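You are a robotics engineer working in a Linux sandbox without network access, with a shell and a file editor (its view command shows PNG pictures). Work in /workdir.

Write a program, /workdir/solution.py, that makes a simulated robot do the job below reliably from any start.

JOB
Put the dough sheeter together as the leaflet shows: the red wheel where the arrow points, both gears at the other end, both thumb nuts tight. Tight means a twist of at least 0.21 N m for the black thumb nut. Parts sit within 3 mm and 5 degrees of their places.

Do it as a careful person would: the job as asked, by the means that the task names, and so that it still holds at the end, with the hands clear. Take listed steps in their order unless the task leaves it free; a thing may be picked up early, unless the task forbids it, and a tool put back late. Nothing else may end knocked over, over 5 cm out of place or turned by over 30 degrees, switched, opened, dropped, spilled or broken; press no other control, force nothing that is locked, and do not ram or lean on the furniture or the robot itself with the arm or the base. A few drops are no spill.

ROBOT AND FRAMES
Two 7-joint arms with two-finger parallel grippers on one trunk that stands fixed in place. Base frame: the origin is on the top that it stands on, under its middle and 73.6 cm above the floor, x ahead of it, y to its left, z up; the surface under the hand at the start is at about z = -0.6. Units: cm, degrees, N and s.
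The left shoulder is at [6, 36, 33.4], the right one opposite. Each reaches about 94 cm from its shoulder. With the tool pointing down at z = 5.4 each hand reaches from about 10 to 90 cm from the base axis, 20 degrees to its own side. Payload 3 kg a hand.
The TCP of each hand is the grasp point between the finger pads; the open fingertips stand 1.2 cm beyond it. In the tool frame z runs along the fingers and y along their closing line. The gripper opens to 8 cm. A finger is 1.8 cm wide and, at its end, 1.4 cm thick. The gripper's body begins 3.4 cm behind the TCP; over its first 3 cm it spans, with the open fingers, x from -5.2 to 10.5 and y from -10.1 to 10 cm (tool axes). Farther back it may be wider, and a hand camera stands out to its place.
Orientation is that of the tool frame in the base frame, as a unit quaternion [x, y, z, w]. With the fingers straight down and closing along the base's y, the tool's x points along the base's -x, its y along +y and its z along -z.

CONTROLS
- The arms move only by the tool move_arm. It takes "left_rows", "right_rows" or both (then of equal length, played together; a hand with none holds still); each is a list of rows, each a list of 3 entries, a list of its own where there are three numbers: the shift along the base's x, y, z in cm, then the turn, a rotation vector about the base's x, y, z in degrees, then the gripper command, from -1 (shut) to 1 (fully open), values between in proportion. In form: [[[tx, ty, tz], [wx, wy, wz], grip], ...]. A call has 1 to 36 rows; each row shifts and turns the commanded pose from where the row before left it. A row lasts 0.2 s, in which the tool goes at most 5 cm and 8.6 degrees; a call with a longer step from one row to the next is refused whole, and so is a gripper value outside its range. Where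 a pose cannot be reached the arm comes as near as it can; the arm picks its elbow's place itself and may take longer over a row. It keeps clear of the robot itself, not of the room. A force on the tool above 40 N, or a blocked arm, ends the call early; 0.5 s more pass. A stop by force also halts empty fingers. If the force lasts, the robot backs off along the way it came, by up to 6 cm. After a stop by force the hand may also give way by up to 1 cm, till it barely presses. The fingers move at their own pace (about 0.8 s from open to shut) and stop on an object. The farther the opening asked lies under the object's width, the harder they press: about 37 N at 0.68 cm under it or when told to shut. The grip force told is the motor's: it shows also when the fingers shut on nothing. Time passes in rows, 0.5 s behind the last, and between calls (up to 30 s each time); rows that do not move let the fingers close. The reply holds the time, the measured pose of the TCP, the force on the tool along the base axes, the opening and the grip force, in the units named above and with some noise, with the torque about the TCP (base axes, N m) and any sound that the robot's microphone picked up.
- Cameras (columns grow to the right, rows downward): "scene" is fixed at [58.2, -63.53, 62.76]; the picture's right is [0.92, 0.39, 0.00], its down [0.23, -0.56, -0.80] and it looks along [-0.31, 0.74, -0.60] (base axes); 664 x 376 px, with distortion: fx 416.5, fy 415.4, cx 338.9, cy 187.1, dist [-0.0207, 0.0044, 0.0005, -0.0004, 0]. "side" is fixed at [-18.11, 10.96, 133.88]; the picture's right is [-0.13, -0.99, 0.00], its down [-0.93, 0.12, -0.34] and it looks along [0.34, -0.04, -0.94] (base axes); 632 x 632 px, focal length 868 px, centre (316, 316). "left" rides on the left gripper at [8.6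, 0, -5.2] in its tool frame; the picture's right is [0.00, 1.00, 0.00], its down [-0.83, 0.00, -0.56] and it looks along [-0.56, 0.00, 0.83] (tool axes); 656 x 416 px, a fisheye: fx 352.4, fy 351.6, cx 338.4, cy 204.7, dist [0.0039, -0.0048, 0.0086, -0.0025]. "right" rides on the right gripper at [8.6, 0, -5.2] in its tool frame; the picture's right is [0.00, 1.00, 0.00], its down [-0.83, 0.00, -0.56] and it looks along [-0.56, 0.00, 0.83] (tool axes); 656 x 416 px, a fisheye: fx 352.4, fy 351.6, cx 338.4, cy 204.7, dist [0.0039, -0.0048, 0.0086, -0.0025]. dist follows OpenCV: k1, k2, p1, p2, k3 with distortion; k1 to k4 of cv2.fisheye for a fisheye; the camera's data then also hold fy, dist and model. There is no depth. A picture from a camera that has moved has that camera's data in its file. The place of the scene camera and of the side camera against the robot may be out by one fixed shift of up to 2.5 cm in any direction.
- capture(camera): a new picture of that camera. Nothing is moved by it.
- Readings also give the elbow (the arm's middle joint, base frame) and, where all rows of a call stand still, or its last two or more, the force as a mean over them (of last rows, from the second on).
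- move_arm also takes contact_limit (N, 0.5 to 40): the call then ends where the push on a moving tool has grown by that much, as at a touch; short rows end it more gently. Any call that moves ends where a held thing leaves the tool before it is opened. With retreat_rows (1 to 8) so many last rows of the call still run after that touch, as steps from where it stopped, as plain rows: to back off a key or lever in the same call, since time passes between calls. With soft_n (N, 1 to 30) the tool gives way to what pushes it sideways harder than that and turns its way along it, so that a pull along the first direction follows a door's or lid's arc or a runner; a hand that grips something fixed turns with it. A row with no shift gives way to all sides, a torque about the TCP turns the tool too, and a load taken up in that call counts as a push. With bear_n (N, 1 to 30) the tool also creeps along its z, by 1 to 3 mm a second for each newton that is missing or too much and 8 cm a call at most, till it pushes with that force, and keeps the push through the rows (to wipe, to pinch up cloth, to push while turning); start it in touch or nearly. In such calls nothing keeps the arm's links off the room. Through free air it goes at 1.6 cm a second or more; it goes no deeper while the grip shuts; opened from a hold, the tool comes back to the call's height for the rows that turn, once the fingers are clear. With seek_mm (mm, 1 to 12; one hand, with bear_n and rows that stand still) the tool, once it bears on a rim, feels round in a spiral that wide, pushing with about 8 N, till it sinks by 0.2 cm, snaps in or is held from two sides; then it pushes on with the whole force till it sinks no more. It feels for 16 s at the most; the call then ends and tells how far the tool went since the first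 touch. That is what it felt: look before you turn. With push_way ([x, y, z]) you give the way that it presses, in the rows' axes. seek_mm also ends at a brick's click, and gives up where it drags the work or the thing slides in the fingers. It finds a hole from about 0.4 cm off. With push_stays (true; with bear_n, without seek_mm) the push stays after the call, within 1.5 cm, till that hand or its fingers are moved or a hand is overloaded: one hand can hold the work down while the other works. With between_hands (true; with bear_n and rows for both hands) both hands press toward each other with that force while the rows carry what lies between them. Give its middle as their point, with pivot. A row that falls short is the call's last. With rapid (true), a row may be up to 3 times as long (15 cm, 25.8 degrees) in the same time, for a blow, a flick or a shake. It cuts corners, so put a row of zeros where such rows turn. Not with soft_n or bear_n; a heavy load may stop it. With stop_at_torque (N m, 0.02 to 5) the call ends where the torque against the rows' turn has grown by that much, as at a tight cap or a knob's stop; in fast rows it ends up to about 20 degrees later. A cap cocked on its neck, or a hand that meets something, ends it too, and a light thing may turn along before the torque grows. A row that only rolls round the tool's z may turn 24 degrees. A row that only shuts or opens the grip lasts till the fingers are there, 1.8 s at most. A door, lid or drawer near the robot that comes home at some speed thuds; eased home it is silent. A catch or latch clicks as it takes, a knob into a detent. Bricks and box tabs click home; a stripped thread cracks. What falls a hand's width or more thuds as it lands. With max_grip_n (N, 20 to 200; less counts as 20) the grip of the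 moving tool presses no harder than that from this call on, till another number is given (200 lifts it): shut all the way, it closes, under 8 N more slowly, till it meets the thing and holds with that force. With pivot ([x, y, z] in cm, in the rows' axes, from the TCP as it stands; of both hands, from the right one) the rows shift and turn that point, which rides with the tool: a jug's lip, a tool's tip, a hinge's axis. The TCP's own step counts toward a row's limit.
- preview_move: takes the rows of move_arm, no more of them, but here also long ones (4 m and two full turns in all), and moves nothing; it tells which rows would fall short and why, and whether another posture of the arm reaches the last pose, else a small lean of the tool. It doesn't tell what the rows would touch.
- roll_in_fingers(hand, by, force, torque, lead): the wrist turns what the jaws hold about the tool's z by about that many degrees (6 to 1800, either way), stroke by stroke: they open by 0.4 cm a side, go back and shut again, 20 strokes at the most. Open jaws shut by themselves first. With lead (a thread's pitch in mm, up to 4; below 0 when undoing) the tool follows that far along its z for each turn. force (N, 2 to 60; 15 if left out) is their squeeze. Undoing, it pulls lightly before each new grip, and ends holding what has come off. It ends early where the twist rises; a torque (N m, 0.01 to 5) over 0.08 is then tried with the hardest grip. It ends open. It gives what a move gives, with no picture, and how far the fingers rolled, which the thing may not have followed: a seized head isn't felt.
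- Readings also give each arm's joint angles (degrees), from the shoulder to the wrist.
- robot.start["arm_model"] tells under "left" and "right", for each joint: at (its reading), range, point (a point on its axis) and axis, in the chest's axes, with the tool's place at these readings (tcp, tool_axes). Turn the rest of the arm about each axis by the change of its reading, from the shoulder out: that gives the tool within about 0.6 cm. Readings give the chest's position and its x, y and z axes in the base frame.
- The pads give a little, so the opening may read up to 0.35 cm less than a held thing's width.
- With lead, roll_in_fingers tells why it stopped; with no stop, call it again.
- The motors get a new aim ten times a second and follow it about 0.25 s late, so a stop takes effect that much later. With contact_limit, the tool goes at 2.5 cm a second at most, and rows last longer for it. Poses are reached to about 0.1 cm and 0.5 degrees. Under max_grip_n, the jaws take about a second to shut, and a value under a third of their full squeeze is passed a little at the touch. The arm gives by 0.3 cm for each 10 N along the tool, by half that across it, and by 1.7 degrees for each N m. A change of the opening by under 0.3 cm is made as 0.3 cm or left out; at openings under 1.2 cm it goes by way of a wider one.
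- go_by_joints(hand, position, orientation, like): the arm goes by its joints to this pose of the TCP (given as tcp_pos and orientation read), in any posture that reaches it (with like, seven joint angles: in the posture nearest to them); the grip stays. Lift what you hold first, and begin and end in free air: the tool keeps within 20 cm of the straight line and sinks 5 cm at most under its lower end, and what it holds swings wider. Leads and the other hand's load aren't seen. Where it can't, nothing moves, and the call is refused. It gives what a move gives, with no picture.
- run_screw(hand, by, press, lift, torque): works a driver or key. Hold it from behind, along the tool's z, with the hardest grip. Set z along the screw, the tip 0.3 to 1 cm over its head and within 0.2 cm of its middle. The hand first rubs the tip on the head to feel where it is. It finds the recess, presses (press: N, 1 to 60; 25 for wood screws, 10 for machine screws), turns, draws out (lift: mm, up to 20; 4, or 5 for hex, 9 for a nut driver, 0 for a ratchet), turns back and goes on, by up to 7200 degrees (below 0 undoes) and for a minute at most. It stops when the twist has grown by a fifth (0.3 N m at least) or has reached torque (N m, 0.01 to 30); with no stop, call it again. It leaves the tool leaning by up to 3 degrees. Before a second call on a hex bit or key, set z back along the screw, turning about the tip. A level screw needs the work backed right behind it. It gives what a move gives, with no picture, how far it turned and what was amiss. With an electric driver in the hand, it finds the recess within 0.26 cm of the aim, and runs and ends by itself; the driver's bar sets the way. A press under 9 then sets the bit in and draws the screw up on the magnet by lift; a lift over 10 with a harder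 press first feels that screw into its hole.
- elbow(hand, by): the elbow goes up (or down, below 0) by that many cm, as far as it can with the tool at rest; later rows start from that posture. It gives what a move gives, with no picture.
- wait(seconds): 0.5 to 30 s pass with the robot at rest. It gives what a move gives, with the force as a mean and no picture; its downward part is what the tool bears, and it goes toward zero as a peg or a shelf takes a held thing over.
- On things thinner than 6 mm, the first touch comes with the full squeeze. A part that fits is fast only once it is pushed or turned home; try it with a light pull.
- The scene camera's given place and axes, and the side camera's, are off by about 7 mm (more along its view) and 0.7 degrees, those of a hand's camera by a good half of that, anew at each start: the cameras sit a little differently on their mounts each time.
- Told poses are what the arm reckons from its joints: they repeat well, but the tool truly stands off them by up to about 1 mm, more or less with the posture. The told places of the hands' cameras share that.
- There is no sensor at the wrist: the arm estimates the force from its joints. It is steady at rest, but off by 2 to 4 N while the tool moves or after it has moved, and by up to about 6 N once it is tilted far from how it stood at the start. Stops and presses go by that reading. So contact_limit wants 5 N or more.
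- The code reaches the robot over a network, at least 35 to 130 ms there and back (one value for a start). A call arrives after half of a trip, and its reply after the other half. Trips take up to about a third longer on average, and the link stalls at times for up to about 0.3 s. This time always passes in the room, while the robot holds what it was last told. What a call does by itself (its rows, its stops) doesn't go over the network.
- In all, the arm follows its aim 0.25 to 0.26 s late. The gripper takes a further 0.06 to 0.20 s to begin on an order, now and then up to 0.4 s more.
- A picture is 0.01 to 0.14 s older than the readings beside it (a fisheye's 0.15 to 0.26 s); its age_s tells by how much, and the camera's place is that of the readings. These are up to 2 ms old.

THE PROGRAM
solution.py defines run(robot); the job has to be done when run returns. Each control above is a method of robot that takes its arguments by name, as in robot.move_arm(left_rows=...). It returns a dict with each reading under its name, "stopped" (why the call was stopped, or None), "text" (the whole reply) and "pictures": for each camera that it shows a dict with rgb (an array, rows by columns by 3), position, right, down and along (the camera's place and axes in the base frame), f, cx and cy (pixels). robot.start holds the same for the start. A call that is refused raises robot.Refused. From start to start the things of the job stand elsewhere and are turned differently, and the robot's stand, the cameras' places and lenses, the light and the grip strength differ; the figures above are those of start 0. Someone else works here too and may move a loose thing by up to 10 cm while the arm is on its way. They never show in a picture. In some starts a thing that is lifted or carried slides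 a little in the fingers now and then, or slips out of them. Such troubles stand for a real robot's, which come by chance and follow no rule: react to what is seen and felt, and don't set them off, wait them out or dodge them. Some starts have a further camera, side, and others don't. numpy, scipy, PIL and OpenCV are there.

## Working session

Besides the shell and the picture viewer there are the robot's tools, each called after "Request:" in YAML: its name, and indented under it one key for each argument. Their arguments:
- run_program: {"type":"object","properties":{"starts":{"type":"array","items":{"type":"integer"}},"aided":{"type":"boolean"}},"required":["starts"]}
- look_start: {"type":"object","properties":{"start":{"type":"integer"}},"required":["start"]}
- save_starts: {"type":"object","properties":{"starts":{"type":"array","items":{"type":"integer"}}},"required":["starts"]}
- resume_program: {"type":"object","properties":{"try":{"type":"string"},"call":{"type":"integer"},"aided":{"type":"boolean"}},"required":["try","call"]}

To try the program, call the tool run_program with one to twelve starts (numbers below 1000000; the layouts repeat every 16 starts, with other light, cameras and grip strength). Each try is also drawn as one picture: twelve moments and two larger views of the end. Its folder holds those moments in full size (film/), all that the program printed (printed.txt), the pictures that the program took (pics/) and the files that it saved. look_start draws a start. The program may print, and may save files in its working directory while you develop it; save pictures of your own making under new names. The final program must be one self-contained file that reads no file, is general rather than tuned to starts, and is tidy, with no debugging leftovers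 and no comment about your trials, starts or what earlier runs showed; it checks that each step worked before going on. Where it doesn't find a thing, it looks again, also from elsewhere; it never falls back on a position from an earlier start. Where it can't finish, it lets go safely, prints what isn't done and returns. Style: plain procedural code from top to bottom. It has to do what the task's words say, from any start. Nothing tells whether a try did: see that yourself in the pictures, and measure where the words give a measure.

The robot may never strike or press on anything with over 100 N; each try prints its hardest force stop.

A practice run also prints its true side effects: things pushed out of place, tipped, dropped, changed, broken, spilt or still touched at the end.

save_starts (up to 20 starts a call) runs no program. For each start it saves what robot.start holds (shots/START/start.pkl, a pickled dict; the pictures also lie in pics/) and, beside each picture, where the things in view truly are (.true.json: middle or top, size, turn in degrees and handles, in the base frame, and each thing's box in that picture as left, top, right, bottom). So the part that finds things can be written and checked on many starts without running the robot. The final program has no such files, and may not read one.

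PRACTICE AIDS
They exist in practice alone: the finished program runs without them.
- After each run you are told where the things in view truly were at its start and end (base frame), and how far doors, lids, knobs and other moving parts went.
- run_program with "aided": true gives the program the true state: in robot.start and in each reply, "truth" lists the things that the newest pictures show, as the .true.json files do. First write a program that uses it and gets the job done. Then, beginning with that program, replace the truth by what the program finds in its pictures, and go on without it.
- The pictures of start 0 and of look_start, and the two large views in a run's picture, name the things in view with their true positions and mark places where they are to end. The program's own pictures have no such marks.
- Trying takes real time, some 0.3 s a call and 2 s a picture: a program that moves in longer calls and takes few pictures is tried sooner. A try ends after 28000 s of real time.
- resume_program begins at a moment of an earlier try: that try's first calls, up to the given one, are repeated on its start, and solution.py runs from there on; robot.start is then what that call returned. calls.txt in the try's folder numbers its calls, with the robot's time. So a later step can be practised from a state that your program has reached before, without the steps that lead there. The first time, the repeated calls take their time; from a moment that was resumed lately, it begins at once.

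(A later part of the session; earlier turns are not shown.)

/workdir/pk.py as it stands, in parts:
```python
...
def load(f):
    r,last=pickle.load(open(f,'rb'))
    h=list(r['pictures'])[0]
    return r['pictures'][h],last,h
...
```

```bash
cd /workdir && cat src/e_motion.py
```

```text
# ---------------------------------------------------------------- clearances

WAY_MARGIN = 2.0
JOINT_WEIGHTS = np.array([1, 1, 1, 1, 0.6, 0.6, 0.3])
PARKED = np.array([0, -25, 0, 110, 0, 80, 0.0])
OPEN_AIR = np.array([34, 0, 36])


def make_thing(kind, at, scale, shape=None):
    return {'kind': kind, 'model': shape or MODELS[kind], 'pose': at, 'scale': scale, 'placed': False, 'tries': 0}


def model_points(shape):
    if 'points' not in shape:
        solids = np.r_[shape['solids'], WHEEL_SWEEP] if shape is MODELS['wheel roller'] else shape['solids']
        shape['points'] = surface_points(solids, shape['spacing'] * 1.2)
    return shape['points']


def thing_points(thing, at=None):
    return apply(thing['pose'] if at is None else at, model_points(thing['model']) * thing['scale'])


def thinned(points, spacing):
    return points[np.unique(np.round(points / spacing), axis=0, return_index=True)[1]]


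def group_points(group, spacing):
    return thinned(np.concatenate([apply(at, surface_points(solids, spacing)) for at, solids in group]), spacing / 2)


def tool_now(job, hand):
    reply = job['reply']
    return pose(reply[hand + '_tcp_pos'], Rotation.from_quat(reply[hand + '_orientation']).as_matrix())


def joints_now(job, hand):
    return np.array(job['reply'][hand + '_joint angles'], float)


def opening_now(job, hand):
    return job['reply'][hand + '_gripper_width']


def held_by(job, hand):
    return job['held'] if job['held'] and job['held']['hand'] == hand else None


def hand_cover(job, hand):
    """Coarse points on a hand and on what it holds, in the tool's axes."""
    points = [job['hand points'], surface_points(finger_solids(opening_now(job, hand)), 2.5)]
    held = held_by(job, hand)
    if held:
        points.append(thinned(thing_points(held['thing'], held['seat']), 1.2))
    return np.concatenate(points)


def lying_things(job, without=()):
    gone = [*without, job['held']['thing']] if job['held'] else without
    return [thing for thing in job['things'] if not any(thing is other for other in gone)]


def surroundings(job, hand, without=()):
    """Points on all that an arm has to keep clear of."""
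    other = OTHER[hand]
    arm = job['arms'][other]
    middles = sphere_middles(arm, *link_motions(arm, joints_now(job, other)[None]))[0]
    ball = unit(surface_points(np.array([box((0, 0, 0), (1, 1, 1))], float), 0.4))
    points = np.concatenate([job['robot points'], apply(tool_now(job, other), hand_cover(job, other)),
                             (middles[:, None] + (arm['radius'][:, None, None] + 0.5) * ball).reshape(-1, 3)]
                            + [thing_points(thing) for thing in lying_things(job, without)])
    return {'points': points, 'tree': cKDTree(points, balanced_tree=False), 'cover': hand_cover(job, hand),
            'arm': job['arms'][hand]}


def wall_room(job, points):
    """How far points are from the table and the walls."""
    return (job['bounds'][:, 3] - points @ job['bounds'][:, :3].T).min(-1)


def arm_room(job, hand, joints, scene, with_hand=True):
    """For rows of joint angles, the least gap to the surroundings and to the arm's own foot."""
    arm = job['arms'][hand]
    turns, shifts = link_motions(arm, joints)
    middles, radii, link = sphere_middles(arm, turns, shifts), arm['radius'], arm['link']
    gaps = np.minimum(scene['tree'].query(middles[:, link > 0], distance_upper_bound=14)[0],
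                      wall_room(job, middles[:, link > 0])) - radii[link > 0]
    tools = tool_poses(arm, turns, shifts)
    cover = scene['cover'] @ tools[:, :3, :3].transpose(0, 2, 1) + tools[:, None, :3, 3]
    room = np.minimum(gaps.min(1), 6)
    for row in range(len(joints)):
        wrist = cdist(middles[row, link >= 4], middles[row, link <= 1]) - radii[link >= 4, None] - radii[link <= 1]
        own = cdist(cover[row], middles[row, link <= 3]) - radii[link <= 3]
        room[row] = min(room[row], wrist.min() + 1, own.min())
    if with_hand:
        gaps = np.minimum(scene['tree'].query(cover, distance_upper_bound=7)[0] - 0.6, wall_room(job, cover))
        room = np.minimum(room, gaps.min(1))
    return room


def make_gauge(group, low, high):
    """A table of the distances to a group of solids, in steps of a millimetre."""
    lines = [np.arange(first, last, 0.1) for first, last in zip(low, high)]
    layers = []
    for x in lines[0]:
        points = np.stack(np.meshgrid(x, lines[1], lines[2], indexing='ij'), -1).reshape(-1, 3)
        layers.append(np.min([inside_distance(solids, apply(inverse(at), points)) for at, solids in group], 0))
    return np.float32(low), np.array(layers, np.float32).reshape([len(line) for line in lines])


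def read_gauge(gauge, x, y, z):
    low, table = gauge
    index = 0
    for values, first, size in zip((x, y, z), low, table.shape):
        index = index * size + np.clip((values - first) * 10 + 0.5, 0, size - 1).astype(np.int32)
    return table.ravel()[index]


def hand_room(job, points, tools, openings):
    """For each tool pose and opening, the least gap between the hand and the points, up to a centimetre."""
    tools, gaps = np.float32(tools), []
    points, halves = np.float32(points).T, np.broadcast_to(np.float32(openings) / 2, len(tools))
    for first in range(0, len(tools), 16):
        part = slice(first, first + 16)
        x, y, z = (tools[part, :3, :3].transpose(0, 2, 1) @ (points - tools[part, :3, 3:])).transpose(1, 0, 2)
        y = np.abs(y)
        row, column = np.nonzero((x > -6.2) & (x < 12) & (y < 11.4) & (z > -20) & (z < 2.2))
        x, y, z = x[row, column], y[row, column], z[row, column]
        least = np.ones(len(halves[part]), np.float32)
        np.minimum.at(least, row, np.minimum(read_gauge(job['body gauge'], x, y, z),
                                             read_gauge(job['finger gauge'], x, y - halves[part][row], z)))
        gaps.append(least)
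    return np.concatenate(gaps)


# ---------------------------------------------------------------- moving

def take_reply(job, hand, reply, aim=None):
    """Keeps a move's readings and the pose that the arm now aims at; tells whether it went through."""
    job['reply'] = reply
    now = tool_now(job, hand)
    aim = now if aim is None else aim
    through = not reply['stopped'] and distance(now, aim) < 0.7 and angle_between(now, aim) < 3
    debug_move(job, hand, through, aim)
    job['aim'][hand] = aim if through else now
    held = held_by(job, hand)
    if held:
        held['thing']['pose'] = now @ held['seat']
        if opening_now(job, hand) < 0.45 * held['opening'] or 'left the tool' in (reply['stopped'] or ''):
            raise InterruptedError('the ' + held['thing']['kind'] + ' slipped out of the fingers')
    return through


def rows_to(job, hand, targets, step=4.0):
    rows, last = [], job['aim'][hand]
    for target in targets:
        for stage in between(last, target, step):
            swing = rotation_vector(stage[:3, :3] @ last[:3, :3].T)
            rows.append([(stage[:3, 3] - last[:3, 3]).tolist(), swing.tolist(), job['grip'][hand]])
            last = stage
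    return rows


def glide(job, hand, *targets, step=4.0, **options):
    """Moves the tool in straight lines; tells whether it got there."""
    rows = rows_to(job, hand, targets, step)
    for first in range(0, len(rows), 36):
        part, aim = rows[first:first + 36], job['aim'][hand]
        for shift, swing, _ in part:
            aim = pose(aim[:3, 3] + shift, nudge(np.r_[shift, swing])[:3, :3] @ aim[:3, :3])
        if not take_reply(job, hand, job['robot'].move_arm(**{hand + '_rows': part}, **options), aim):
            return False
    return True


def set_opening(job, hand, opening, **options):
    job['grip'][hand] = float(np.clip(opening / 4 - 1, -1, 1))
    glide(job, hand, job['aim'][hand], **options)


def follow(arm, joints, targets):
    """The postures that an arm takes along a straight way of its tool, or None."""
    way = []
    for target in targets:
        joints, reached = solve_joints(arm, [joints], target, 8)
        joints = joints[0]
        if not reached[0] or limit_room(arm, joints) < 1:
            return None
        way.append(joints)
    return np.array(way)


def tool_at(arm, joints):
    return tool_poses(arm, *link_motions(arm, np.array([joints], float)))[0]


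def apart(first, second):
    """How far postures are from each other."""
    return (np.abs(second - first) * JOINT_WEIGHTS).max(-1)


def step_out(job, arm, joints, whim):
    """A posture with the tool a step higher and nearer to the open air; whim lets it stray from that."""
    at, chance = tool_at(arm, joints), job['chance']
    way = unit(Z * (at[2, 3] < OPEN_AIR[2]) + whim * (unit(OPEN_AIR - at[:3, 3]) + chance.normal(0, 0.8, 3)))
    swing = np.degrees(np.cross(Z, at[:3, 2])) * chance.uniform(0, 0.6) + Z * chance.normal(0, 20)
    target = pose(at[:3, 3] + way * (6 + whim * chance.uniform(-3, 6)), nudge(np.r_[0, 0, 0, whim * swing])[:3, :3] @ at[:3, :3])
    joints = solve_joints(arm, [joints + whim * chance.normal(0, 5, 7)], target, 8)[0][0]
    return np.clip(joints, *(arm['range'] + (4, -4)).T)


def find_route(job, hand, goal, scene):
    """Postures between which an arm can go straight in its joints to a goal, or None.

    Branches grow out from both ends till two can be joined. Near a cramped end less room will do.
    """
    ends = np.array([joints_now(job, hand), goal])
    rooms = arm_room(job, hand, ends, scene)

    def is_clear(first, second):
        way = np.linspace(first, second, 2 + int(apart(first, second) / 2))
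        need = np.minimum(WAY_MARGIN, (rooms + 0.06 * apart(way[:, None], ends)).min(1)) - 0.2
        return all((arm_room(job, hand, way[part::4], scene) >= need[part::4]).all() for part in range(min(4, len(way))))

    trees, route = [[[end]] for end in ends], list(ends) if is_clear(*ends) else None
    for attempt in range(0 if route else 240):
        own, others = trees[attempt % 2], trees[1 - attempt % 2]
        branch = own[-1] if attempt < 8 else own[int(len(own) * np.sqrt(job['chance'].random()))]
        tip = step_out(job, job['arms'][hand], branch[-1], float(attempt >= 8))
        if is_clear(branch[-1], tip):
            own.append(branch + [tip])
            nearest = sorted(others, key=lambda other: apart(other[-1], tip) - 12 * len(other))[:2]
            route = next((own[-1] + other[::-1] for other in nearest if is_clear(tip, other[-1])), None)
            if route:
                route = route[::-1] if attempt % 2 else route
                break
    for index in range(len(route or ())):
        while index + 2 < len(route) and is_clear(route[index], route[index + 2]):
            del route[index + 1]
    return route


def hop(job, hand, first, second):
    """Goes from one posture to the next. A long or refused way is taken in halves, a short refused one in rows."""
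    target = tool_at(job['arms'][hand], second)
    if apart(first, second) < 60:
        try:
            return take_reply(job, hand, job['robot'].go_by_joints(
                hand=hand, position=target[:3, 3].tolist(), like=second.tolist(),
                orientation=Rotation.from_matrix(target[:3, :3]).as_quat().tolist()), target)
        except job['robot'].Refused:
            debug('refused', hand, first, second, _sys.exc_info()[1])
            if apart(first, second) < 6:
                return glide(job, hand, target, step=2)
    return hop(job, hand, first, (first + second) / 2) and hop(job, hand, (first + second) / 2, second)


def travel(job, hand, goal, scene):
    """Takes an arm through free air to a posture; tells whether it got there."""
    route = find_route(job, hand, goal, scene)
    debug_route(job, hand, goal, route)
    return bool(route) and all(hop(job, hand, *pair) for pair in zip(route, route[1:]))


def park(job, hand):
    if np.abs(joints_now(job, hand) - PARKED).max() < 12:
        return True
    return any(travel(job, hand, PARKED, surroundings(job, hand)) for _ in range(2))


def take_turn(job, hand):
    """Only one arm works at a time; the other waits high above its own side."""
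    if not park(job, OTHER[hand]):
        raise RuntimeError('the ' + OTHER[hand] + ' arm finds no way out')


def posture_cost(arm, joints, near):
    """A posture is handy if it is near, plain, and far from the joints' ends and from a straight wrist."""
    return ((np.abs(joints - near) * JOINT_WEIGHTS).sum(-1) * 0.3 + np.abs(joints[..., [2, 4]]).sum(-1) * 0.3
            + np.maximum(0, 15 - limit_room(arm, joints)) * 4 + np.maximum(0, 20 - joints[..., 5]))


def clear_postures(job, hand, targets, scene, margin, with_hand=True, count=3):
    """The handiest postures with room that put the tool at one of the targets, with the target's index."""
    arm = job['arms'][hand]
    joints, which = postures(arm, targets)
    cost = posture_cost(arm, joints, joints_now(job, hand))
    usable = (limit_room(arm, joints) > 3) & (np.abs(joints[:, 0]) < 125) & (np.abs(joints[:, 1] - 7) < 69)
    order = np.argsort(np.where(usable, cost, np.inf))[:usable.sum()]
    found = []
    for first in range(0, len(order), 12):
        part = order[first:first + 12]
        room = arm_room(job, hand, joints[part], scene, with_hand)
        found += [(cost[row] + 12 * max(0, 4 - gap), row) for row, gap in zip(part, room) if gap > margin]
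        if len(found) >= count:
            break
    return [(joints[row], which[row]) for _, row in sorted(found)[:count]]


# ---------------------------------------------------------------- looking

def take_view(job, hand):
    picture = job['robot'].capture(camera=hand)['pictures'][hand]
    view = make_view(picture, hand, job['told mounts'][hand], opening_now(job, hand))
    keep_view(job, view, picture)
    return view


def camera_of(job, view):
    return view['tool'] @ job['mounts'][view['hand']]


def look_from(job, hand, eye, target, scene, steepest=70):
    """Takes a picture of a target from a place, if the arm can get its camera there."""
    along = unit(np.asarray(target, float) - eye)
    right = unit(np.cross(along, Z + 0.001 * X))
    straight = pose(eye, np.c_[right, np.cross(along, right), along])
    targets = np.array([straight @ pose(axes=turn(Z, roll)) @ inverse(job['mounts'][hand]) for roll in range(0, 360, 30)])
    covers = scene['cover'][::3] @ targets[:, :3, :3].transpose(0, 2, 1) + targets[:, None, :3, 3]
    room = np.minimum(scene['tree'].query(covers, distance_upper_bound=4)[0], wall_room(job, covers)).min(1)
    targets = targets[(room > WAY_MARGIN) & (targets[:, 2, 2] < -np.cos(np.radians(steepest)))]
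    if len(targets):
        for joints, _ in clear_postures(job, hand, targets, scene, WAY_MARGIN, count=2):
            if travel(job, hand, joints, scene):
                return take_view(job, hand)
    return None
```

```bash
cd /workdir && cat src/i_sight.py src/k_run.py src/h_parts.py; cat rs.py
```

```text
# ---------------------------------------------------------------- close looks

SIDES = np.array([turn(Z, bearing) @ turn(Y, lean)[:, 2] for lean in (12, 34, 50) for bearing in range(0, 360, 30)])
# Where a hand's camera looks from and at to see its half of the table.
SURVEY = [((42, 14, 42), (30, 6, 0)), ((24, 12, 42), (36, 2, 0)), ((22, 22, 42), (13, 16, 0)),
          ((28, 38, 42), (26, 46, 0)), ((44, 38, 42), (48, 46, 0)), ((44, 22, 42), (56, 24, 0))]


def size_of(thing):
    return np.linalg.norm(model_points(thing['model']), axis=1).max() * thing['scale']


def look_at(job, hand, thing, earlier, span):
    """A picture of a thing from a side that shows it well and differs from the earlier views, or None."""
    scene, points = surroundings(job, hand), thinned(thing_points(thing), size_of(thing) / 2)
    middle = (points.min(0) + points.max(0)) / 2
    eyes, here = middle + span * SIDES, tool_now(job, hand) @ job['mounts'][hand]
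    cost = 0.4 * np.linalg.norm(eyes - here[:3, 3], axis=1) + 60 * np.abs(SIDES[:, 2] - 0.83)
    for view in earlier:
        cost += 90 * np.maximum(0, 1.05 - np.linalg.norm(SIDES - unit(camera_of(job, view)[:3, 3] - middle), axis=1))
    others = [other for other in lying_things(job, [thing]) if distance(other['pose'], pose(middle)) < span + size_of(other)]
    for index, eye in enumerate(eyes):
        backs = [(other, inverse(other['pose'])) for other in others]
        cost[index] += 120 * np.mean(np.any([np.zeros(len(points))] + [
            hidden(other['model']['solids'], apply(back, eye) / other['scale'], apply(back, points + 0.4 * Z) / other['scale'])
            for other, back in backs], 0))
    for steepest, count in ((25, 4), (50, 14), (70, len(eyes))):
        for eye in eyes[np.argsort(cost)[:count]]:
            view = look_from(job, hand, eye, middle, scene, steepest)
            if view:
                return view
    return None


def look_round(job, hand, thing, count, span, earlier=()):
    """The earlier views of a thing and so many more."""
    take_turn(job, hand)
    views = list(earlier)
    for _ in range(count):
        views += filter(None, [look_at(job, hand, thing, views, span)])
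    return views


def survey(job, spread=0):
    """Pictures of the whole table from both hands."""
    views = []
    for hand, side in (('right', -1), ('left', 1)):
        take_turn(job, hand)
        scene = surroundings(job, hand)
        for eye, target in SURVEY:
            eye = np.multiply(eye, (1, side, 1)) + job['chance'].uniform(-spread, spread, 3)
            views += filter(None, [look_from(job, hand, eye, np.multiply(target, (1, side, 1)), scene)])
    return views


def level_out(thing):
    """Turns a roller's z upwards, and takes a part that lies all but flat to lie flat."""
    axes = thing['pose'][:3, :3]
    upright = max([a * axis for axis in axes.T for a in SIGNS], key=lambda way: way[2])
    if 'roller' in thing['kind']:
        across = unit(np.cross(Z, axes[:, 0]))
        axes = np.c_[axes[:, 0], across, np.cross(axes[:, 0], across)]
    elif np.radians(slant(upright)) * size_of(thing) < 0.12:
        axes = turn(np.cross(upright, Z) + 1e-9, slant(upright)) @ axes
    thing['pose'] = pose(thing['pose'][:3, 3], axes)


def forget(job, thing):
    job['things'] = [other for other in job['things'] if other is not thing]


def loose_parts(job, kind=None):
    return [thing for thing in lying_things(job) if thing['kind'] in KINDS and not thing['placed']
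            and kind in (None, thing['kind'])]


def search_region(job):
    return on_table(job, 1) & (GRID[..., 0] > -3) & ~footprint(job['leaflet'], 1)


def missing(job, kind):
    return KINDS[kind]['count'] - sum(thing['kind'] == kind for thing in job['things'])


def add_parts(job, views, kind, region, least=0.25, lift=0):
    """Takes up the missing parts of a kind that the views show in a region."""
    found = candidates(job, views, kind, region, missing(job, kind), lift) if missing(job, kind) else []
    for thing in found:
        thing['worth'] -= 0.1 * sum(np.linalg.norm(place - thing['pose'][:3, 3]) < 1.5 for place in job['vain'])
        debug('candidate', kind, thing['pose'][:3, 3], round(thing['worth'], 2), round(slant(thing['pose'][:3, 2])))
    for thing in sorted(found, key=lambda thing: -thing['worth'])[:missing(job, kind)]:
        if thing['worth'] > least:
            level_out(thing)
            job['things'].append(thing)


def look_for(job, kind, place=None):
    """Looks for missing parts: round a place where one was, all over the table, and on the frame."""
    views, wanted, sure = [], missing(job, kind) - 1, KINDS[kind]['sure']
    if place is not None:
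        spot = make_thing('spot', pose((*place[:2], table_height(job) + 2)), 1.0, MODELS['block'])
        views += look_round(job, hands_for(job, place)[0], spot, 4, 34)
        add_parts(job, views, kind, search_region(job) & (np.linalg.norm(GRID - place[:2], axis=-1) < 22), 0.8 * sure)
    if missing(job, kind) > wanted:
        views += survey(job, 4)
        add_parts(job, views, kind, search_region(job), 0.75 * sure)
    if missing(job, kind) > wanted:
        near = [view for hand in HANDS for view in look_round(job, hand, job['frame'], 4, 25)]
        for lift in (0, 1, 4.5, 6, 7.5, 10, 11.5, 13, 14.5):
            add_parts(job, near, kind, footprint(job['frame'], 1), 0.85 * sure, lift)
        add_parts(job, views + near, kind, search_region(job), 0.2)


def find_again(job, thing):
    forget(job, thing)
    look_for(job, thing['kind'], thing['pose'][:3, 3])


def inspect(job, thing):
    """Pins a part down from nearby, and sees that its neighbours have not moved; tells whether the part is there."""
    hand, span = hands_for(job, thing['pose'][:3, 3])[0], 21 + size_of(thing) / 2
    views = look_round(job, hand, thing, 2, span) or look_round(job, OTHER[hand], thing, 2, span)
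    facts, start = KINDS[thing['kind']], thing['pose']
    poses = [pose(start[:3, 3], axes @ start[:3, :3]) for axes in spun([np.eye(3)], range(-6, 7, 3))]
    worth = pin_down(job, views, thing, poses, (1, 1, 1), 2) if views else 0
    if views and (worth < facts['sure'] + 0.1 or size_of(thing) < 3):
        views = look_round(job, views[0]['hand'], thing, int(worth < facts['sure']), span, views)
        poses = [thing['pose']] + [pose(start[:3, 3], turn(Z, heading(start[:3, 0])) @ axes) for axes in facts['attitudes']]
        worth = pin_down(job, views, thing, poses, (1, 1, 1), 5)
    level_out(thing)
    debug('inspect', thing['kind'], [view['name'] for view in views], round(worth, 2), thing['pose'][:3, 3], thing['pose'][:3, 3] - start[:3, 3], thing['pose'][2, :3])
    thing['worth'] = worth
    if worth < 0.7 * facts['sure']:
        job['vain'].append(start[:3, 3])
        return False
    for other in neighbours(job, thing, 16):
        match = colour_match(job, views, other, other['pose'])
        debug('  neighbour', other['kind'], other['pose'][:2, 3], match and round(match, 2))
        if match is not None and match < 0.15 and fit_thing(job, views, other, other['pose'], (0.3, 0.3, 0.3, 3, 3, 3))[1] < 0.33:
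            find_again(job, other)
    return True


def seated(job, hand, thing):
    """Looks whether a part sits at its place. If not, it counts as a loose part where it is seen."""
    goal, views = thing['pose'], []

    def off(at):
        return np.linalg.norm(thing_points(thing, at) - thing_points(thing, goal), axis=1).max()

    for _ in range(2):
        views = look_round(job, hand, thing, 2, 20, views)
        at, share = fit_thing(job, views, thing, goal, (0.15, 0.15, 0.4, 2, 2, 2))
        debug('seated', [view['name'] for view in views], round(share, 2), at[:3, 3] - goal[:3, 3], round(off(at), 2))
        if share > 0.42 and off(at) < 0.3:
            break
    else:
        poses = [pose(goal[:3, 3] + 1.5 * Z, axes @ goal[:3, :3]) for axes in leanings((0, 6, 12), 8)]
        for guess in best_poses(job, views, thing, poses, (0.5, 0.5, 1.75), 4):
            other, other_share = fit_thing(job, views, thing, guess)
            at, share = max((at, share), (other, other_share - 0.06), key=lambda fit: fit[1])
        debug('seated?', round(share, 2), at[:3, 3] - goal[:3, 3], round(off(at), 2))
    thing['placed'] = share > 0.3 and off(at) < 0.45
    if not thing['placed']:
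        thing['pose'] = at
    return thing['placed']


def read_arrow(job, views):
    """How many more views show the red arrow on the frame's base pointing along the frame's x than against it."""
    frame, votes = job['frame'], 0
    spots = np.stack(np.meshgrid(np.arange(-2.2, 2.21, 0.05), np.arange(-0.9, 0.91, 0.05)), -1)
    x, y = np.moveaxis(np.abs(spots[6:-6, 6:-6]), -1, 0)
    arrow = np.where(spots[6:-6, 6:-6, 0] < 0.45, y < 0.17, y < 0.45 * (1.6 - x) / 1.15).astype(np.float32)
    for side in SIGNS:
        points = np.dstack([spots + (0, side * 7.45), np.full(spots.shape[:2], BASE_TOP + 0.05)])
        for view in views:
            seen = inverse(camera_of(job, view)) @ frame['pose']
            if not hidden(frame['model']['solids'], inverse(seen)[:3, 3] / frame['scale'], points[18, ::8]).any():
                red = sample(tints(view['rgb'])[..., 0], project(view['lens'], apply(seen, points * frame['scale'])))
                back, ahead = (cv2.matchTemplate(red, arrow[:, ::a].copy(), cv2.TM_CCOEFF_NORMED).max() for a in SIGNS)
                debug('arrow', side, round(back, 2), round(ahead, 2))
                votes += ramp(max(back, ahead), 0.6, 0.75) * np.clip((ahead - back) / 0.08, -1, 1)
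    return votes


# ---------------------------------------------------------------- the job

def begin(robot):
    """All that the program keeps track of. Till the room is seen, its bounds are drawn close."""
    job = {'robot': robot, 'reply': robot.start, 'things': [], 'held': None, 'chance': np.random.default_rng(0),
           'arms': {hand: make_arm(robot.start, hand) for hand in HANDS}, 'grip': dict.fromkeys(HANDS, 1.0),
           'hand points': group_points(HAND_BODY, 2.2), 'robot points': group_points(ROBOT_FIXED + KEEP_CLEAR, 1.0),
           'body gauge': make_gauge(HAND_BODY, (-6.3, 0, -20.1), (12.1, 11.6, -2.2)),
           'finger gauge': make_gauge([(pose(), finger_solids(0)[3:])], (-2.2, -1.2, -4.5), (2.3, 3.8, 2.4)),
           'bounds': np.array([[0, 0, -1, -28], [1, 0, 0, 66], [0, 1, 0, 52], [0, -1, 0, 52.0]]),
           'views': [], 'white': {}, 'wood': {}, 'tried': [], 'vain': [], 'busy': None}
    job['aim'] = {hand: tool_now(job, hand) for hand in HANDS}
    job['told mounts'] = {hand: inverse(job['aim'][hand]) @ make_view(robot.start['pictures'][hand], hand, pose(), 8)['tool']
                          for hand in HANDS}
    job['mounts'] = dict(job['told mounts'])
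    return job


def learn_the_room(job):
    """Finds the frame, the walls and the leaflet, and how the cameras sit on the hands."""
    for spread in (0, 4, 4):
        job['views'] += survey(job, spread)
        for hand in HANDS:
            set_white(job, hand)
        if find_frame(job):
            break
        job['things'] = []
    else:
        raise RuntimeError('the frame was not found')
    wood = from_above(job, job['views'], ['wood'], table_height(job), job['things'])['wood']
    find_walls(job, wood)
    find_leaflet(job, wood)
    job['leaflet'] = job['things'][-1]
    near = [view for hand in HANDS for view in look_round(job, hand, job['frame'], 4, 27)]
    calibrate(job, near + best_views(job, job['views'], job['frame'], 12), (8, 5, 4, 3, 2, 2))
    debug('near', job['frame']['pose'][:3, 3], heading(job['frame']['pose'][:3, 0]), job['frame']['scale'], [(inverse(job['told mounts'][h]) @ job['mounts'][h])[:3, 3] for h in HANDS])
    job['views'] += near
    job['grips'] = {kind: make_grips(job, kind) for kind in KINDS}


def take_stock(job):
    """Finds all the parts, and goes nearer to those that are in doubt."""
    for kind in KINDS:
        add_parts(job, job['views'], kind, search_region(job))
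    find_stands(job)
    for kind in list(KINDS) * 2:
        for thing in loose_parts(job, kind):
            if thing['worth'] < 0.8 * KINDS[kind]['sure'] and not inspect(job, thing):
                forget(job, thing)
        if missing(job, kind):
            look_for(job, kind)


def follow_the_arrow(job):
    """Turns the frame's x to where the arrow points."""
    views = job.pop('views')[-8:]
    for hand in HANDS * 2:
        if abs(read_arrow(job, views)) > 2.5:
            break
        views += look_round(job, hand, job['frame'], 3, 23)
    if read_arrow(job, views) < 0:
        job['frame']['pose'] = job['frame']['pose'] @ pose(axes=turn(Z, 180))


def look_over(job):
    """A last look at the whole machine; a part that has left its place counts as loose again."""
    views = [view for hand in HANDS for view in look_round(job, hand, job['frame'], 3, 27)]
    for thing in job['things']:
        if thing['placed']:
            at, share = fit_thing(job, views, thing, thing['pose'], (0.15, 0.15, 0.4, 2, 2, 2))
            debug('last look', thing['kind'], round(share, 2), at[:3, 3] - thing['pose'][:3, 3], colour_match(job, views, thing, at))
            if share < 0.38 or distance(at, thing['pose']) > 0.3:
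                seated(job, hands_for(job, at[:3, 3])[0], thing)


def withdraw(job):
    """Lays down what is still held, and takes both hands clear."""
    try:
        if job['held']:
            lay_down(job)
    except (RuntimeError, InterruptedError):
        hand = job['held']['hand']
        job['held'], opening = None, job['held']['opening']
        creep(job, hand, shifted(job['aim'][hand], Z * (table_height(job) + 1.5 - job['aim'][hand][2, 3])), 10)
        set_opening(job, hand, loosened(opening))
        rise(job, hand, 10)
    for hand in HANDS:
        park(job, hand)


def run(robot):
    job = begin(robot)
    try:
        learn_the_room(job)
        take_stock(job)
        follow_the_arrow(job)
        clear_the_frame(job)
        for step in STEPS:
            fit_part(job, *step)
        look_over(job)
        for step in STEPS[-2:]:
            fit_part(job, *step)
    except (RuntimeError, robot.Refused) as trouble:
        print('Stopped: %s.' % trouble)
    withdraw(job)
    undone = [name for kind, name, place in STEPS if not is_fitted(job, kind, place)]
    print('Not done: %s.' % ', '.join(undone) if undone else 'The dough sheeter is put together.')


# ---------------------------------------------------------------- finding the loose parts

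def leanings(tilts, count):
    return [turn(turn(Z, 360 * index / count)[:, 0], tilt) for tilt in tilts for index in range(count if tilt % 180 else 1)]


def spun(axes, yaws):
    return [turn(Z, yaw) @ one for one in axes for yaw in yaws]


# For each kind: how many there are, its colour patches as seen from above and their heights over the table,
# the level of the patches in the model, how far its seeds may be off, and the attitudes it may lie in.
ROLLER_PATCHES = [('steel', 0, 5.5, 1.4, 0.4), ('brass', 7.4, 0.9, 0.7, 0), ('brass', -7.4, 0.9, 0.7, 0)]
ROLLER_ATTITUDES = spun([turn(Y, pitch) for pitch in range(-20, 21, 5)], (-4, 0, 4))
KINDS = {
    'wheel roller': {'count': 1, 'seeds': 3, 'sure': 0.36, 'patches': ROLLER_PATCHES + [('red', 9.3, 0.5, 2.4, 0)] * 2, 'heights': (3, 5),
                     'level': 0, 'span': (1, 1, 1.25), 'yaws': range(0, 360, 6), 'attitudes': ROLLER_ATTITUDES},
    'plain roller': {'count': 1, 'seeds': 3, 'sure': 0.36, 'patches': ROLLER_PATCHES + [('white', -9.1, 0.4, 1.6, 0)], 'heights': (2.5, 5),
                     'level': 0, 'span': (1, 1, 1.25), 'yaws': range(0, 360, 6), 'attitudes': ROLLER_ATTITUDES},
    'bridge': {'count': 1, 'seeds': 4, 'sure': 0.48, 'patches': [('green', 0, 8, 2.5, 0.5)], 'heights': (1, 2.5), 'level': 0.5,
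               'span': (1, 1, 1.25), 'yaws': range(0, 180, 6),
               'attitudes': spun(leanings((0, 7, 14), 8) + [turn(X, roll) for roll in range(26, 340, 14)], (-2, 2))},
    'plate': {'count': 2, 'seeds': 8, 'sure': 0.48, 'patches': [('white', 0, 5, 2.4, 0.7)], 'heights': (1,), 'level': 0.5,
              'span': (0.75, 0.75, 1.25), 'yaws': range(0, 180, 6),
              'attitudes': spun(leanings((0, 10), 8) + [turn(X, roll) for roll in range(18, 350, 18)], (-2, 2))},
    'block': {'count': 4, 'seeds': 12, 'sure': 0.45, 'patches': [('brass', 0, 0.7, 0.7, 0.7)], 'heights': (1.7,), 'level': 0,
              'span': (0.5, 0.5, 0.75), 'yaws': [0],
              'attitudes': spun([np.eye(3), turn(X, 90), turn(Y, 90)], range(0, 180, 15))
              + spun(leanings((28,), 6), range(0, 180, 20))},
    'nut': {'count': 2, 'seeds': 30, 'sure': 0.48, 'patches': [('black', 0, 1.0, 1.0, 0.8)], 'heights': (1.7,), 'level': 0.2,
            'span': (0.5, 0.5, 0.75), 'yaws': [0], 'attitudes': leanings((0, 22, 45, 90, 140, 180), 10)},
}


def colour_match(job, views, thing, at):
    """How well the pictures show a thing's colours at a pose; None where they don't show the place."""
    found = []
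    for view in views:
        seen = inverse(camera_of(job, view)) @ at
        screens = screens_in(job, view, screening(job, view, thing))
        for colour, x, length, width, _ in KINDS[thing['kind']]['patches']:
            spots = [(x + a * length, b * width, KINDS[thing['kind']]['level']) for a in (-0.8, -0.3, 0.3, 0.8) for b in (-0.7, 0.7)]
            points = apply(seen, np.array(spots) * thing['scale'])
            pixels = project(view['lens'], points)
            good = (points[:, 2] > 1) & (pixels > 2).all(1) & (pixels < np.array(view['rgb'].shape[1::-1]) - 3).all(1)
            for solids, screen_seen, scale in screens:
                back = inverse(screen_seen)
                good &= ~hidden(solids, back[:3, 3] / scale, apply(back, points) / scale)
            found.extend(sample(colour_share(job, view, colour), pixels[None])[0, good])
    return np.mean(found) if len(found) >= 5 else None


def pin_down(job, views, thing, poses, span, tries):
    """Searches the poses for the one that fits the views; gives the thing that pose, and returns its worth."""
    best, guesses = (0, thing['pose']), best_poses(job, views[:4], thing, poses, span, tries)
    if thing['kind'] == 'plain roller':
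        # Only the gear tells its ends apart.
        guesses += [guess @ pose(axes=turn(Z, 180)) for guess in guesses]
    for guess in guesses:
        at, share = fit_thing(job, views, thing, guess)
        sunk = table_height(job) - thing_points(thing, at)[:, 2].min()
        if sunk > 0.3:
            at, share = fit_thing(job, views, thing, shifted(at, Z * (sunk - 0.1)), (1, 1, 0.001, 0.01, 0.01, 15))
        match = colour_match(job, views, thing, at)
        if match is not None:
            # Shade and glint can spoil the colours, so they count for less where the edges fit well.
            best = max(best, (share * np.sqrt(max(match, 0.8 * ramp(share, 0.45, 0.6))), at), key=lambda pair: pair[0])
    thing['pose'] = best[1]
    return best[0]


def overlaps(thing, other):
    """Whether a thing's middle lies in or right at another thing."""
    middle = apply(inverse(other['pose']) @ thing['pose'], [Z * KINDS[thing['kind']]['level']]) / other['scale']
    return inside_distance(other['model']['solids'], middle)[0] < (0.4 if other['kind'] in KINDS else -0.5 if other is FEET else -0.2)


def nut_holes(job, views, height, known, region):
    """Seeds for nuts that don't stand out from a dark ground: black discs with a darker middle."""
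    maps = from_above(job, views, ['black', 'grain'], table_height(job) + height + 0.5, known)
    radius = np.hypot(*(np.indices((11, 11)) - 5)) * CELL / job['frame']['scale']
    hole, disc = (cells / cells.sum() for cells in (radius < 0.4, (radius > 0.55) & (radius < 1.2)))
    holes = 20 * cv2.filter2D(maps['grain'], -1, disc - hole) * cv2.filter2D(maps['black'], -1, disc) ** 3
    return [(*peak, height) for peak in map_peaks({'holes': holes}, [('holes', 0, 0.1, 0.1, 0)], [0], 5, 2, region)]


def candidates(job, views, kind, region, wanted, lift):
    """Things of a kind that the views show apart from the known things, on the table or so much over it; the likeliest first."""
    facts, peaks, found = KINDS[kind], [], []
    colours = sorted({patch[0] for patch in facts['patches']})
    known = [thing for thing in lying_things(job) if not lift or thing['kind'] == kind]
    for height in np.add(facts['heights'], lift):
        maps = from_above(job, views, colours, table_height(job) + height, known)
        peaks += [(*peak, height) for peak in map_peaks(maps, facts['patches'], facts['yaws'], facts['seeds'], 3, region)]
    if kind == 'nut':
        peaks += [peak for height in (1, 2) for peak in nut_holes(job, views, height + lift, known, region)]
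    for strength, place, yaw, height in sorted(peaks, key=lambda peak: -peak[0]):
        sure = [thing for thing in found if thing['worth'] > facts['sure']]
        if len(sure) >= wanted or strength < 0.1:
            break
        at = pose((*place, table_height(job) + height - facts['level']), turn(Z, yaw))
        thing = make_thing(kind, at, job['frame']['scale'])
        near = best_views(job, views, thing, 6)
        if near and not any(overlaps(thing, other) for other in sure + [FEET]):
            poses = [at @ pose(axes=axes) for axes in facts['attitudes']]
            worth = pin_down(job, near, thing, poses, facts['span'], 3)
            witnesses = sum(colour_match(job, [view], thing, thing['pose']) is not None for view in near)
            thing['worth'] = worth * min(1, 0.4 + strength) * min(1, 0.25 + 0.2 * witnesses)
            thing['witnesses'] = witnesses
            thing['strength'] = strength
            found.append(thing)
    kept = []
    for thing in sorted(found, key=lambda thing: -thing['worth']):
        if thing['worth'] > 0.25 and not any(overlaps(thing, other) for other in kept + lying_things(job) + [FEET]):
            kept.append(thing)
    return kept
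"""rs.py run mark [extra.py]: builds solution.py to resume at a checkpoint; prints the call number."""
import sys,pickle,glob,base64,zlib,subprocess,re
r=sys.argv[1]; d=glob.glob('/workdir/runs/%s*'%r)[0]
j=pickle.load(open('%s/c%02d.pkl'%(d,int(sys.argv[2])),'rb'))
for t in j['things']: t['model']={k:v for k,v in t['model'].items() if k in('solids','spacing')}
for t in j['things']:
    import numpy as np
    if t['model']['solids'].shape[1]==8: t['model']['solids']=np.c_[t['model']['solids'],np.zeros(len(t['model']['solids']))]
clock=j['reply']['clock']
calls=[l.split() for l in open(d+'/calls.txt') if re.match(r'\d+ [\d.]+ s wait',l)]
c=min(calls,key=lambda c:abs(float(c[1])-clock))
open('/workdir/v/resume.py','w').write('\n\nimport base64 as _b, zlib as _z\nRESUME = _z.decompress(_b.b64decode(%r))\n'%base64.b64encode(zlib.compress(pickle.dumps(j))))
subprocess.run(['/workdir/build.sh','v/resume.py']+sys.argv[3:])
print('try',d.split('/')[-1],'call',c[0],'clock',clock,c[1])
```

```bash
cd /workdir && cat ed.py kin.py; python3 - <<'E'
import pickle,numpy as np
j=pickle.load(open('runs/031_start38/c18.pkl','rb'))
print(j['arms']['left']['range'],j['arms']['left']['point'],j['arms']['left']['at'],j['bounds'])
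E
```

```text
import sys
def sub(f,a,b):
    p='/workdir/src/'+f if not f.startswith('/') else f; s=open(p).read()
    assert s.count(a)==1,(f,s.count(a),a[:60]); open(p,'w').write(s.replace(a,b))
def func(f,name,new):
    """replaces a top-level function"""
    import re
    p='/workdir/src/'+f; s=open(p).read()
    m=re.search(r'^def %s\(.*?(?=\n\n\n|\Z)'%name,s,re.S|re.M); assert m,name
    tail='\n' if m.end()==len(s) else ''
    if new.strip(): s=s[:m.start()]+new.strip('\n')+tail+s[m.end():]
    else: s=s[:m.start()]+s[m.end()+3:]
    open(p,'w').write(s)
"""kin.py checkpoint...: runs the planning of the whole job with a kinematic stand-in."""
exec(open('/workdir/off.py').read())
class Fake:
    class Refused(Exception): pass
    def __init__(s,job):
        s.job=job; s.q={h:joints_now(job,h) for h in HANDS}; s.w={h:8. for h in HANDS}; s.calls=0; s.width=2
    def reply(s):
        r={'stopped':None,'clock':0,'text':''}; s.calls+=1
        for h in s.q:
            T=tool_at(s.job['arms'][h],s.q[h]); r[h+'_tcp_pos']=T[:3,3]; r[h+'_orientation']=Rotation.from_matrix(T[:3,:3]).as_quat(); r[h+'_joint angles']=s.q[h].copy(); r[h+'_gripper_width']=s.w[h]
            r[h+'_wrist_force']=r[h+'_moment']=r[h+'_grasp_force']=0
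        return r
    def go_by_joints(s,hand,position,orientation,like): s.q[hand]=np.array(like); return s.reply()
    def move_arm(s,**k):
        hand='left' if 'left_rows' in k else 'right'; aim=s.job['aim'][hand]
        for sh,sw,g in k[hand+'_rows']:
            aim=pose(aim[:3,3]+sh,nudge(np.r_[sh,sw])[:3,:3]@aim[:3,:3])
        s.q[hand]=solve_joints(s.job['arms'][hand],[s.q[hand]],aim,20)[0][0]; s.w[hand]=(g+1)*4 if g>-1 else s.width
        return s.reply()
VERB='-v' in sys.argv; LOG=[]
def debug(*w):
    if w[0] in('plan','no plan','laid','put in','dragging','no route','fail'): LOG.append(w)
    if VERB and w[0] in('plan','no plan','laid','put in','no route','fail','route'): print('%5.1f'%time.process_time(),*w)
def debug_route(job,hand,goal,route):
    if not route: debug('no route',hand,joints_now(job,hand),goal,sys._getframe(2).f_code.co_name)
    elif len(route)>4: debug('route',len(route))
def checkpoint(job): pass
def take_view(job,hand): return {'name':'x','tool':tool_now(job,hand),'hand':hand}
def inspect(job,thing):
    hand,span=hands_for(job,thing['pose'][:3,3])[0],21+size_of(thing)/2
    if len(look_round(job,hand,thing,2,span) or look_round(job,OTHER[hand],thing,2,span))<2: debug('fail','look')
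    return True
def still_there(*a): return True
def find_seat(job,view,spread):
    if spread[0]>0.04: job['held']['seat']=nudge(job['chance'].normal(0,1,6)*(0.07,0.03,0.12,0.3,0.5,0.3))@job['held']['seat']
def sight_in(job,local): return job['frame']['pose']@local@inverse(job['held']['seat'])
def seated(job,hand,thing):
    if len(look_round(job,hand,thing,2,20))<2: debug('fail','seatlook')
    thing['placed']=True; return True
def start_thread(*a): return True
def run_down(job,goal): job['held']=None
_take,_put=take,put_in
def take(job,thing,plan):
    job['robot'].width=plan['grip']['width']; ok=_take(job,thing,plan); ok or debug('fail','take'); return ok
def put_in(job,goal):
    ok=_put(job,goal); ok or debug('fail','put'); return ok
def simulate(job):
    job['robot']=Fake(job); job.setdefault('vain',[]); job.setdefault('tried',[]); LOG.clear(); t0=time.process_time()
    for t in job['things']: t.setdefault('tries',0)
    try:
        any(t['placed'] for t in job['things']) or clear_the_frame(job)
        for step in STEPS: fit_part(job,*step)
        res='OK'
    except RuntimeError as e: res=str(e)
    return '%s %.0fs plans %d noroute %d %s laid %s'%(res,time.process_time()-t0,sum(w[0]=='plan' for w in LOG),sum(w[0]=='no route' for w in LOG),[w[1] for w in LOG if w[0] in('fail','no plan')],[tuple(w[1][:2].round().astype(int).tolist()) for w in LOG if w[0]=='laid'])
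if __name__=='__main__':
    for f in sys.argv[1:]:
        if f[0]!='-': print(f,simulate(fulljob(f)),flush=True)
[[-164.  164.]
 [ -99.   99.]
 [-164.  164.]
 [   6.  174.]
 [-164.  164.]
 [ -33.  179.]
 [-209.  119.]] [[  6.01  36.01  33.4 ]
 [  6.01  36.01  33.4 ]
 [-14.68  37.5   57.24]
 [ -8.45  37.79  62.63]
 [ 30.8   37.51  61.14]
 [ 30.8   37.51  61.14]
 [ 39.6   37.34  50.44]] [  4.13 -41.04  -5.09 145.24  -3.47  75.7    1.09] [[ 0.          0.         -1.          1.2285056 ]
 [ 0.9953962  -0.09584575  0.         74.25      ]
 [ 0.09584575  0.9953962   0.         73.5       ]
 [-0.09584575 -0.9953962   0.         50.83426314]]
```

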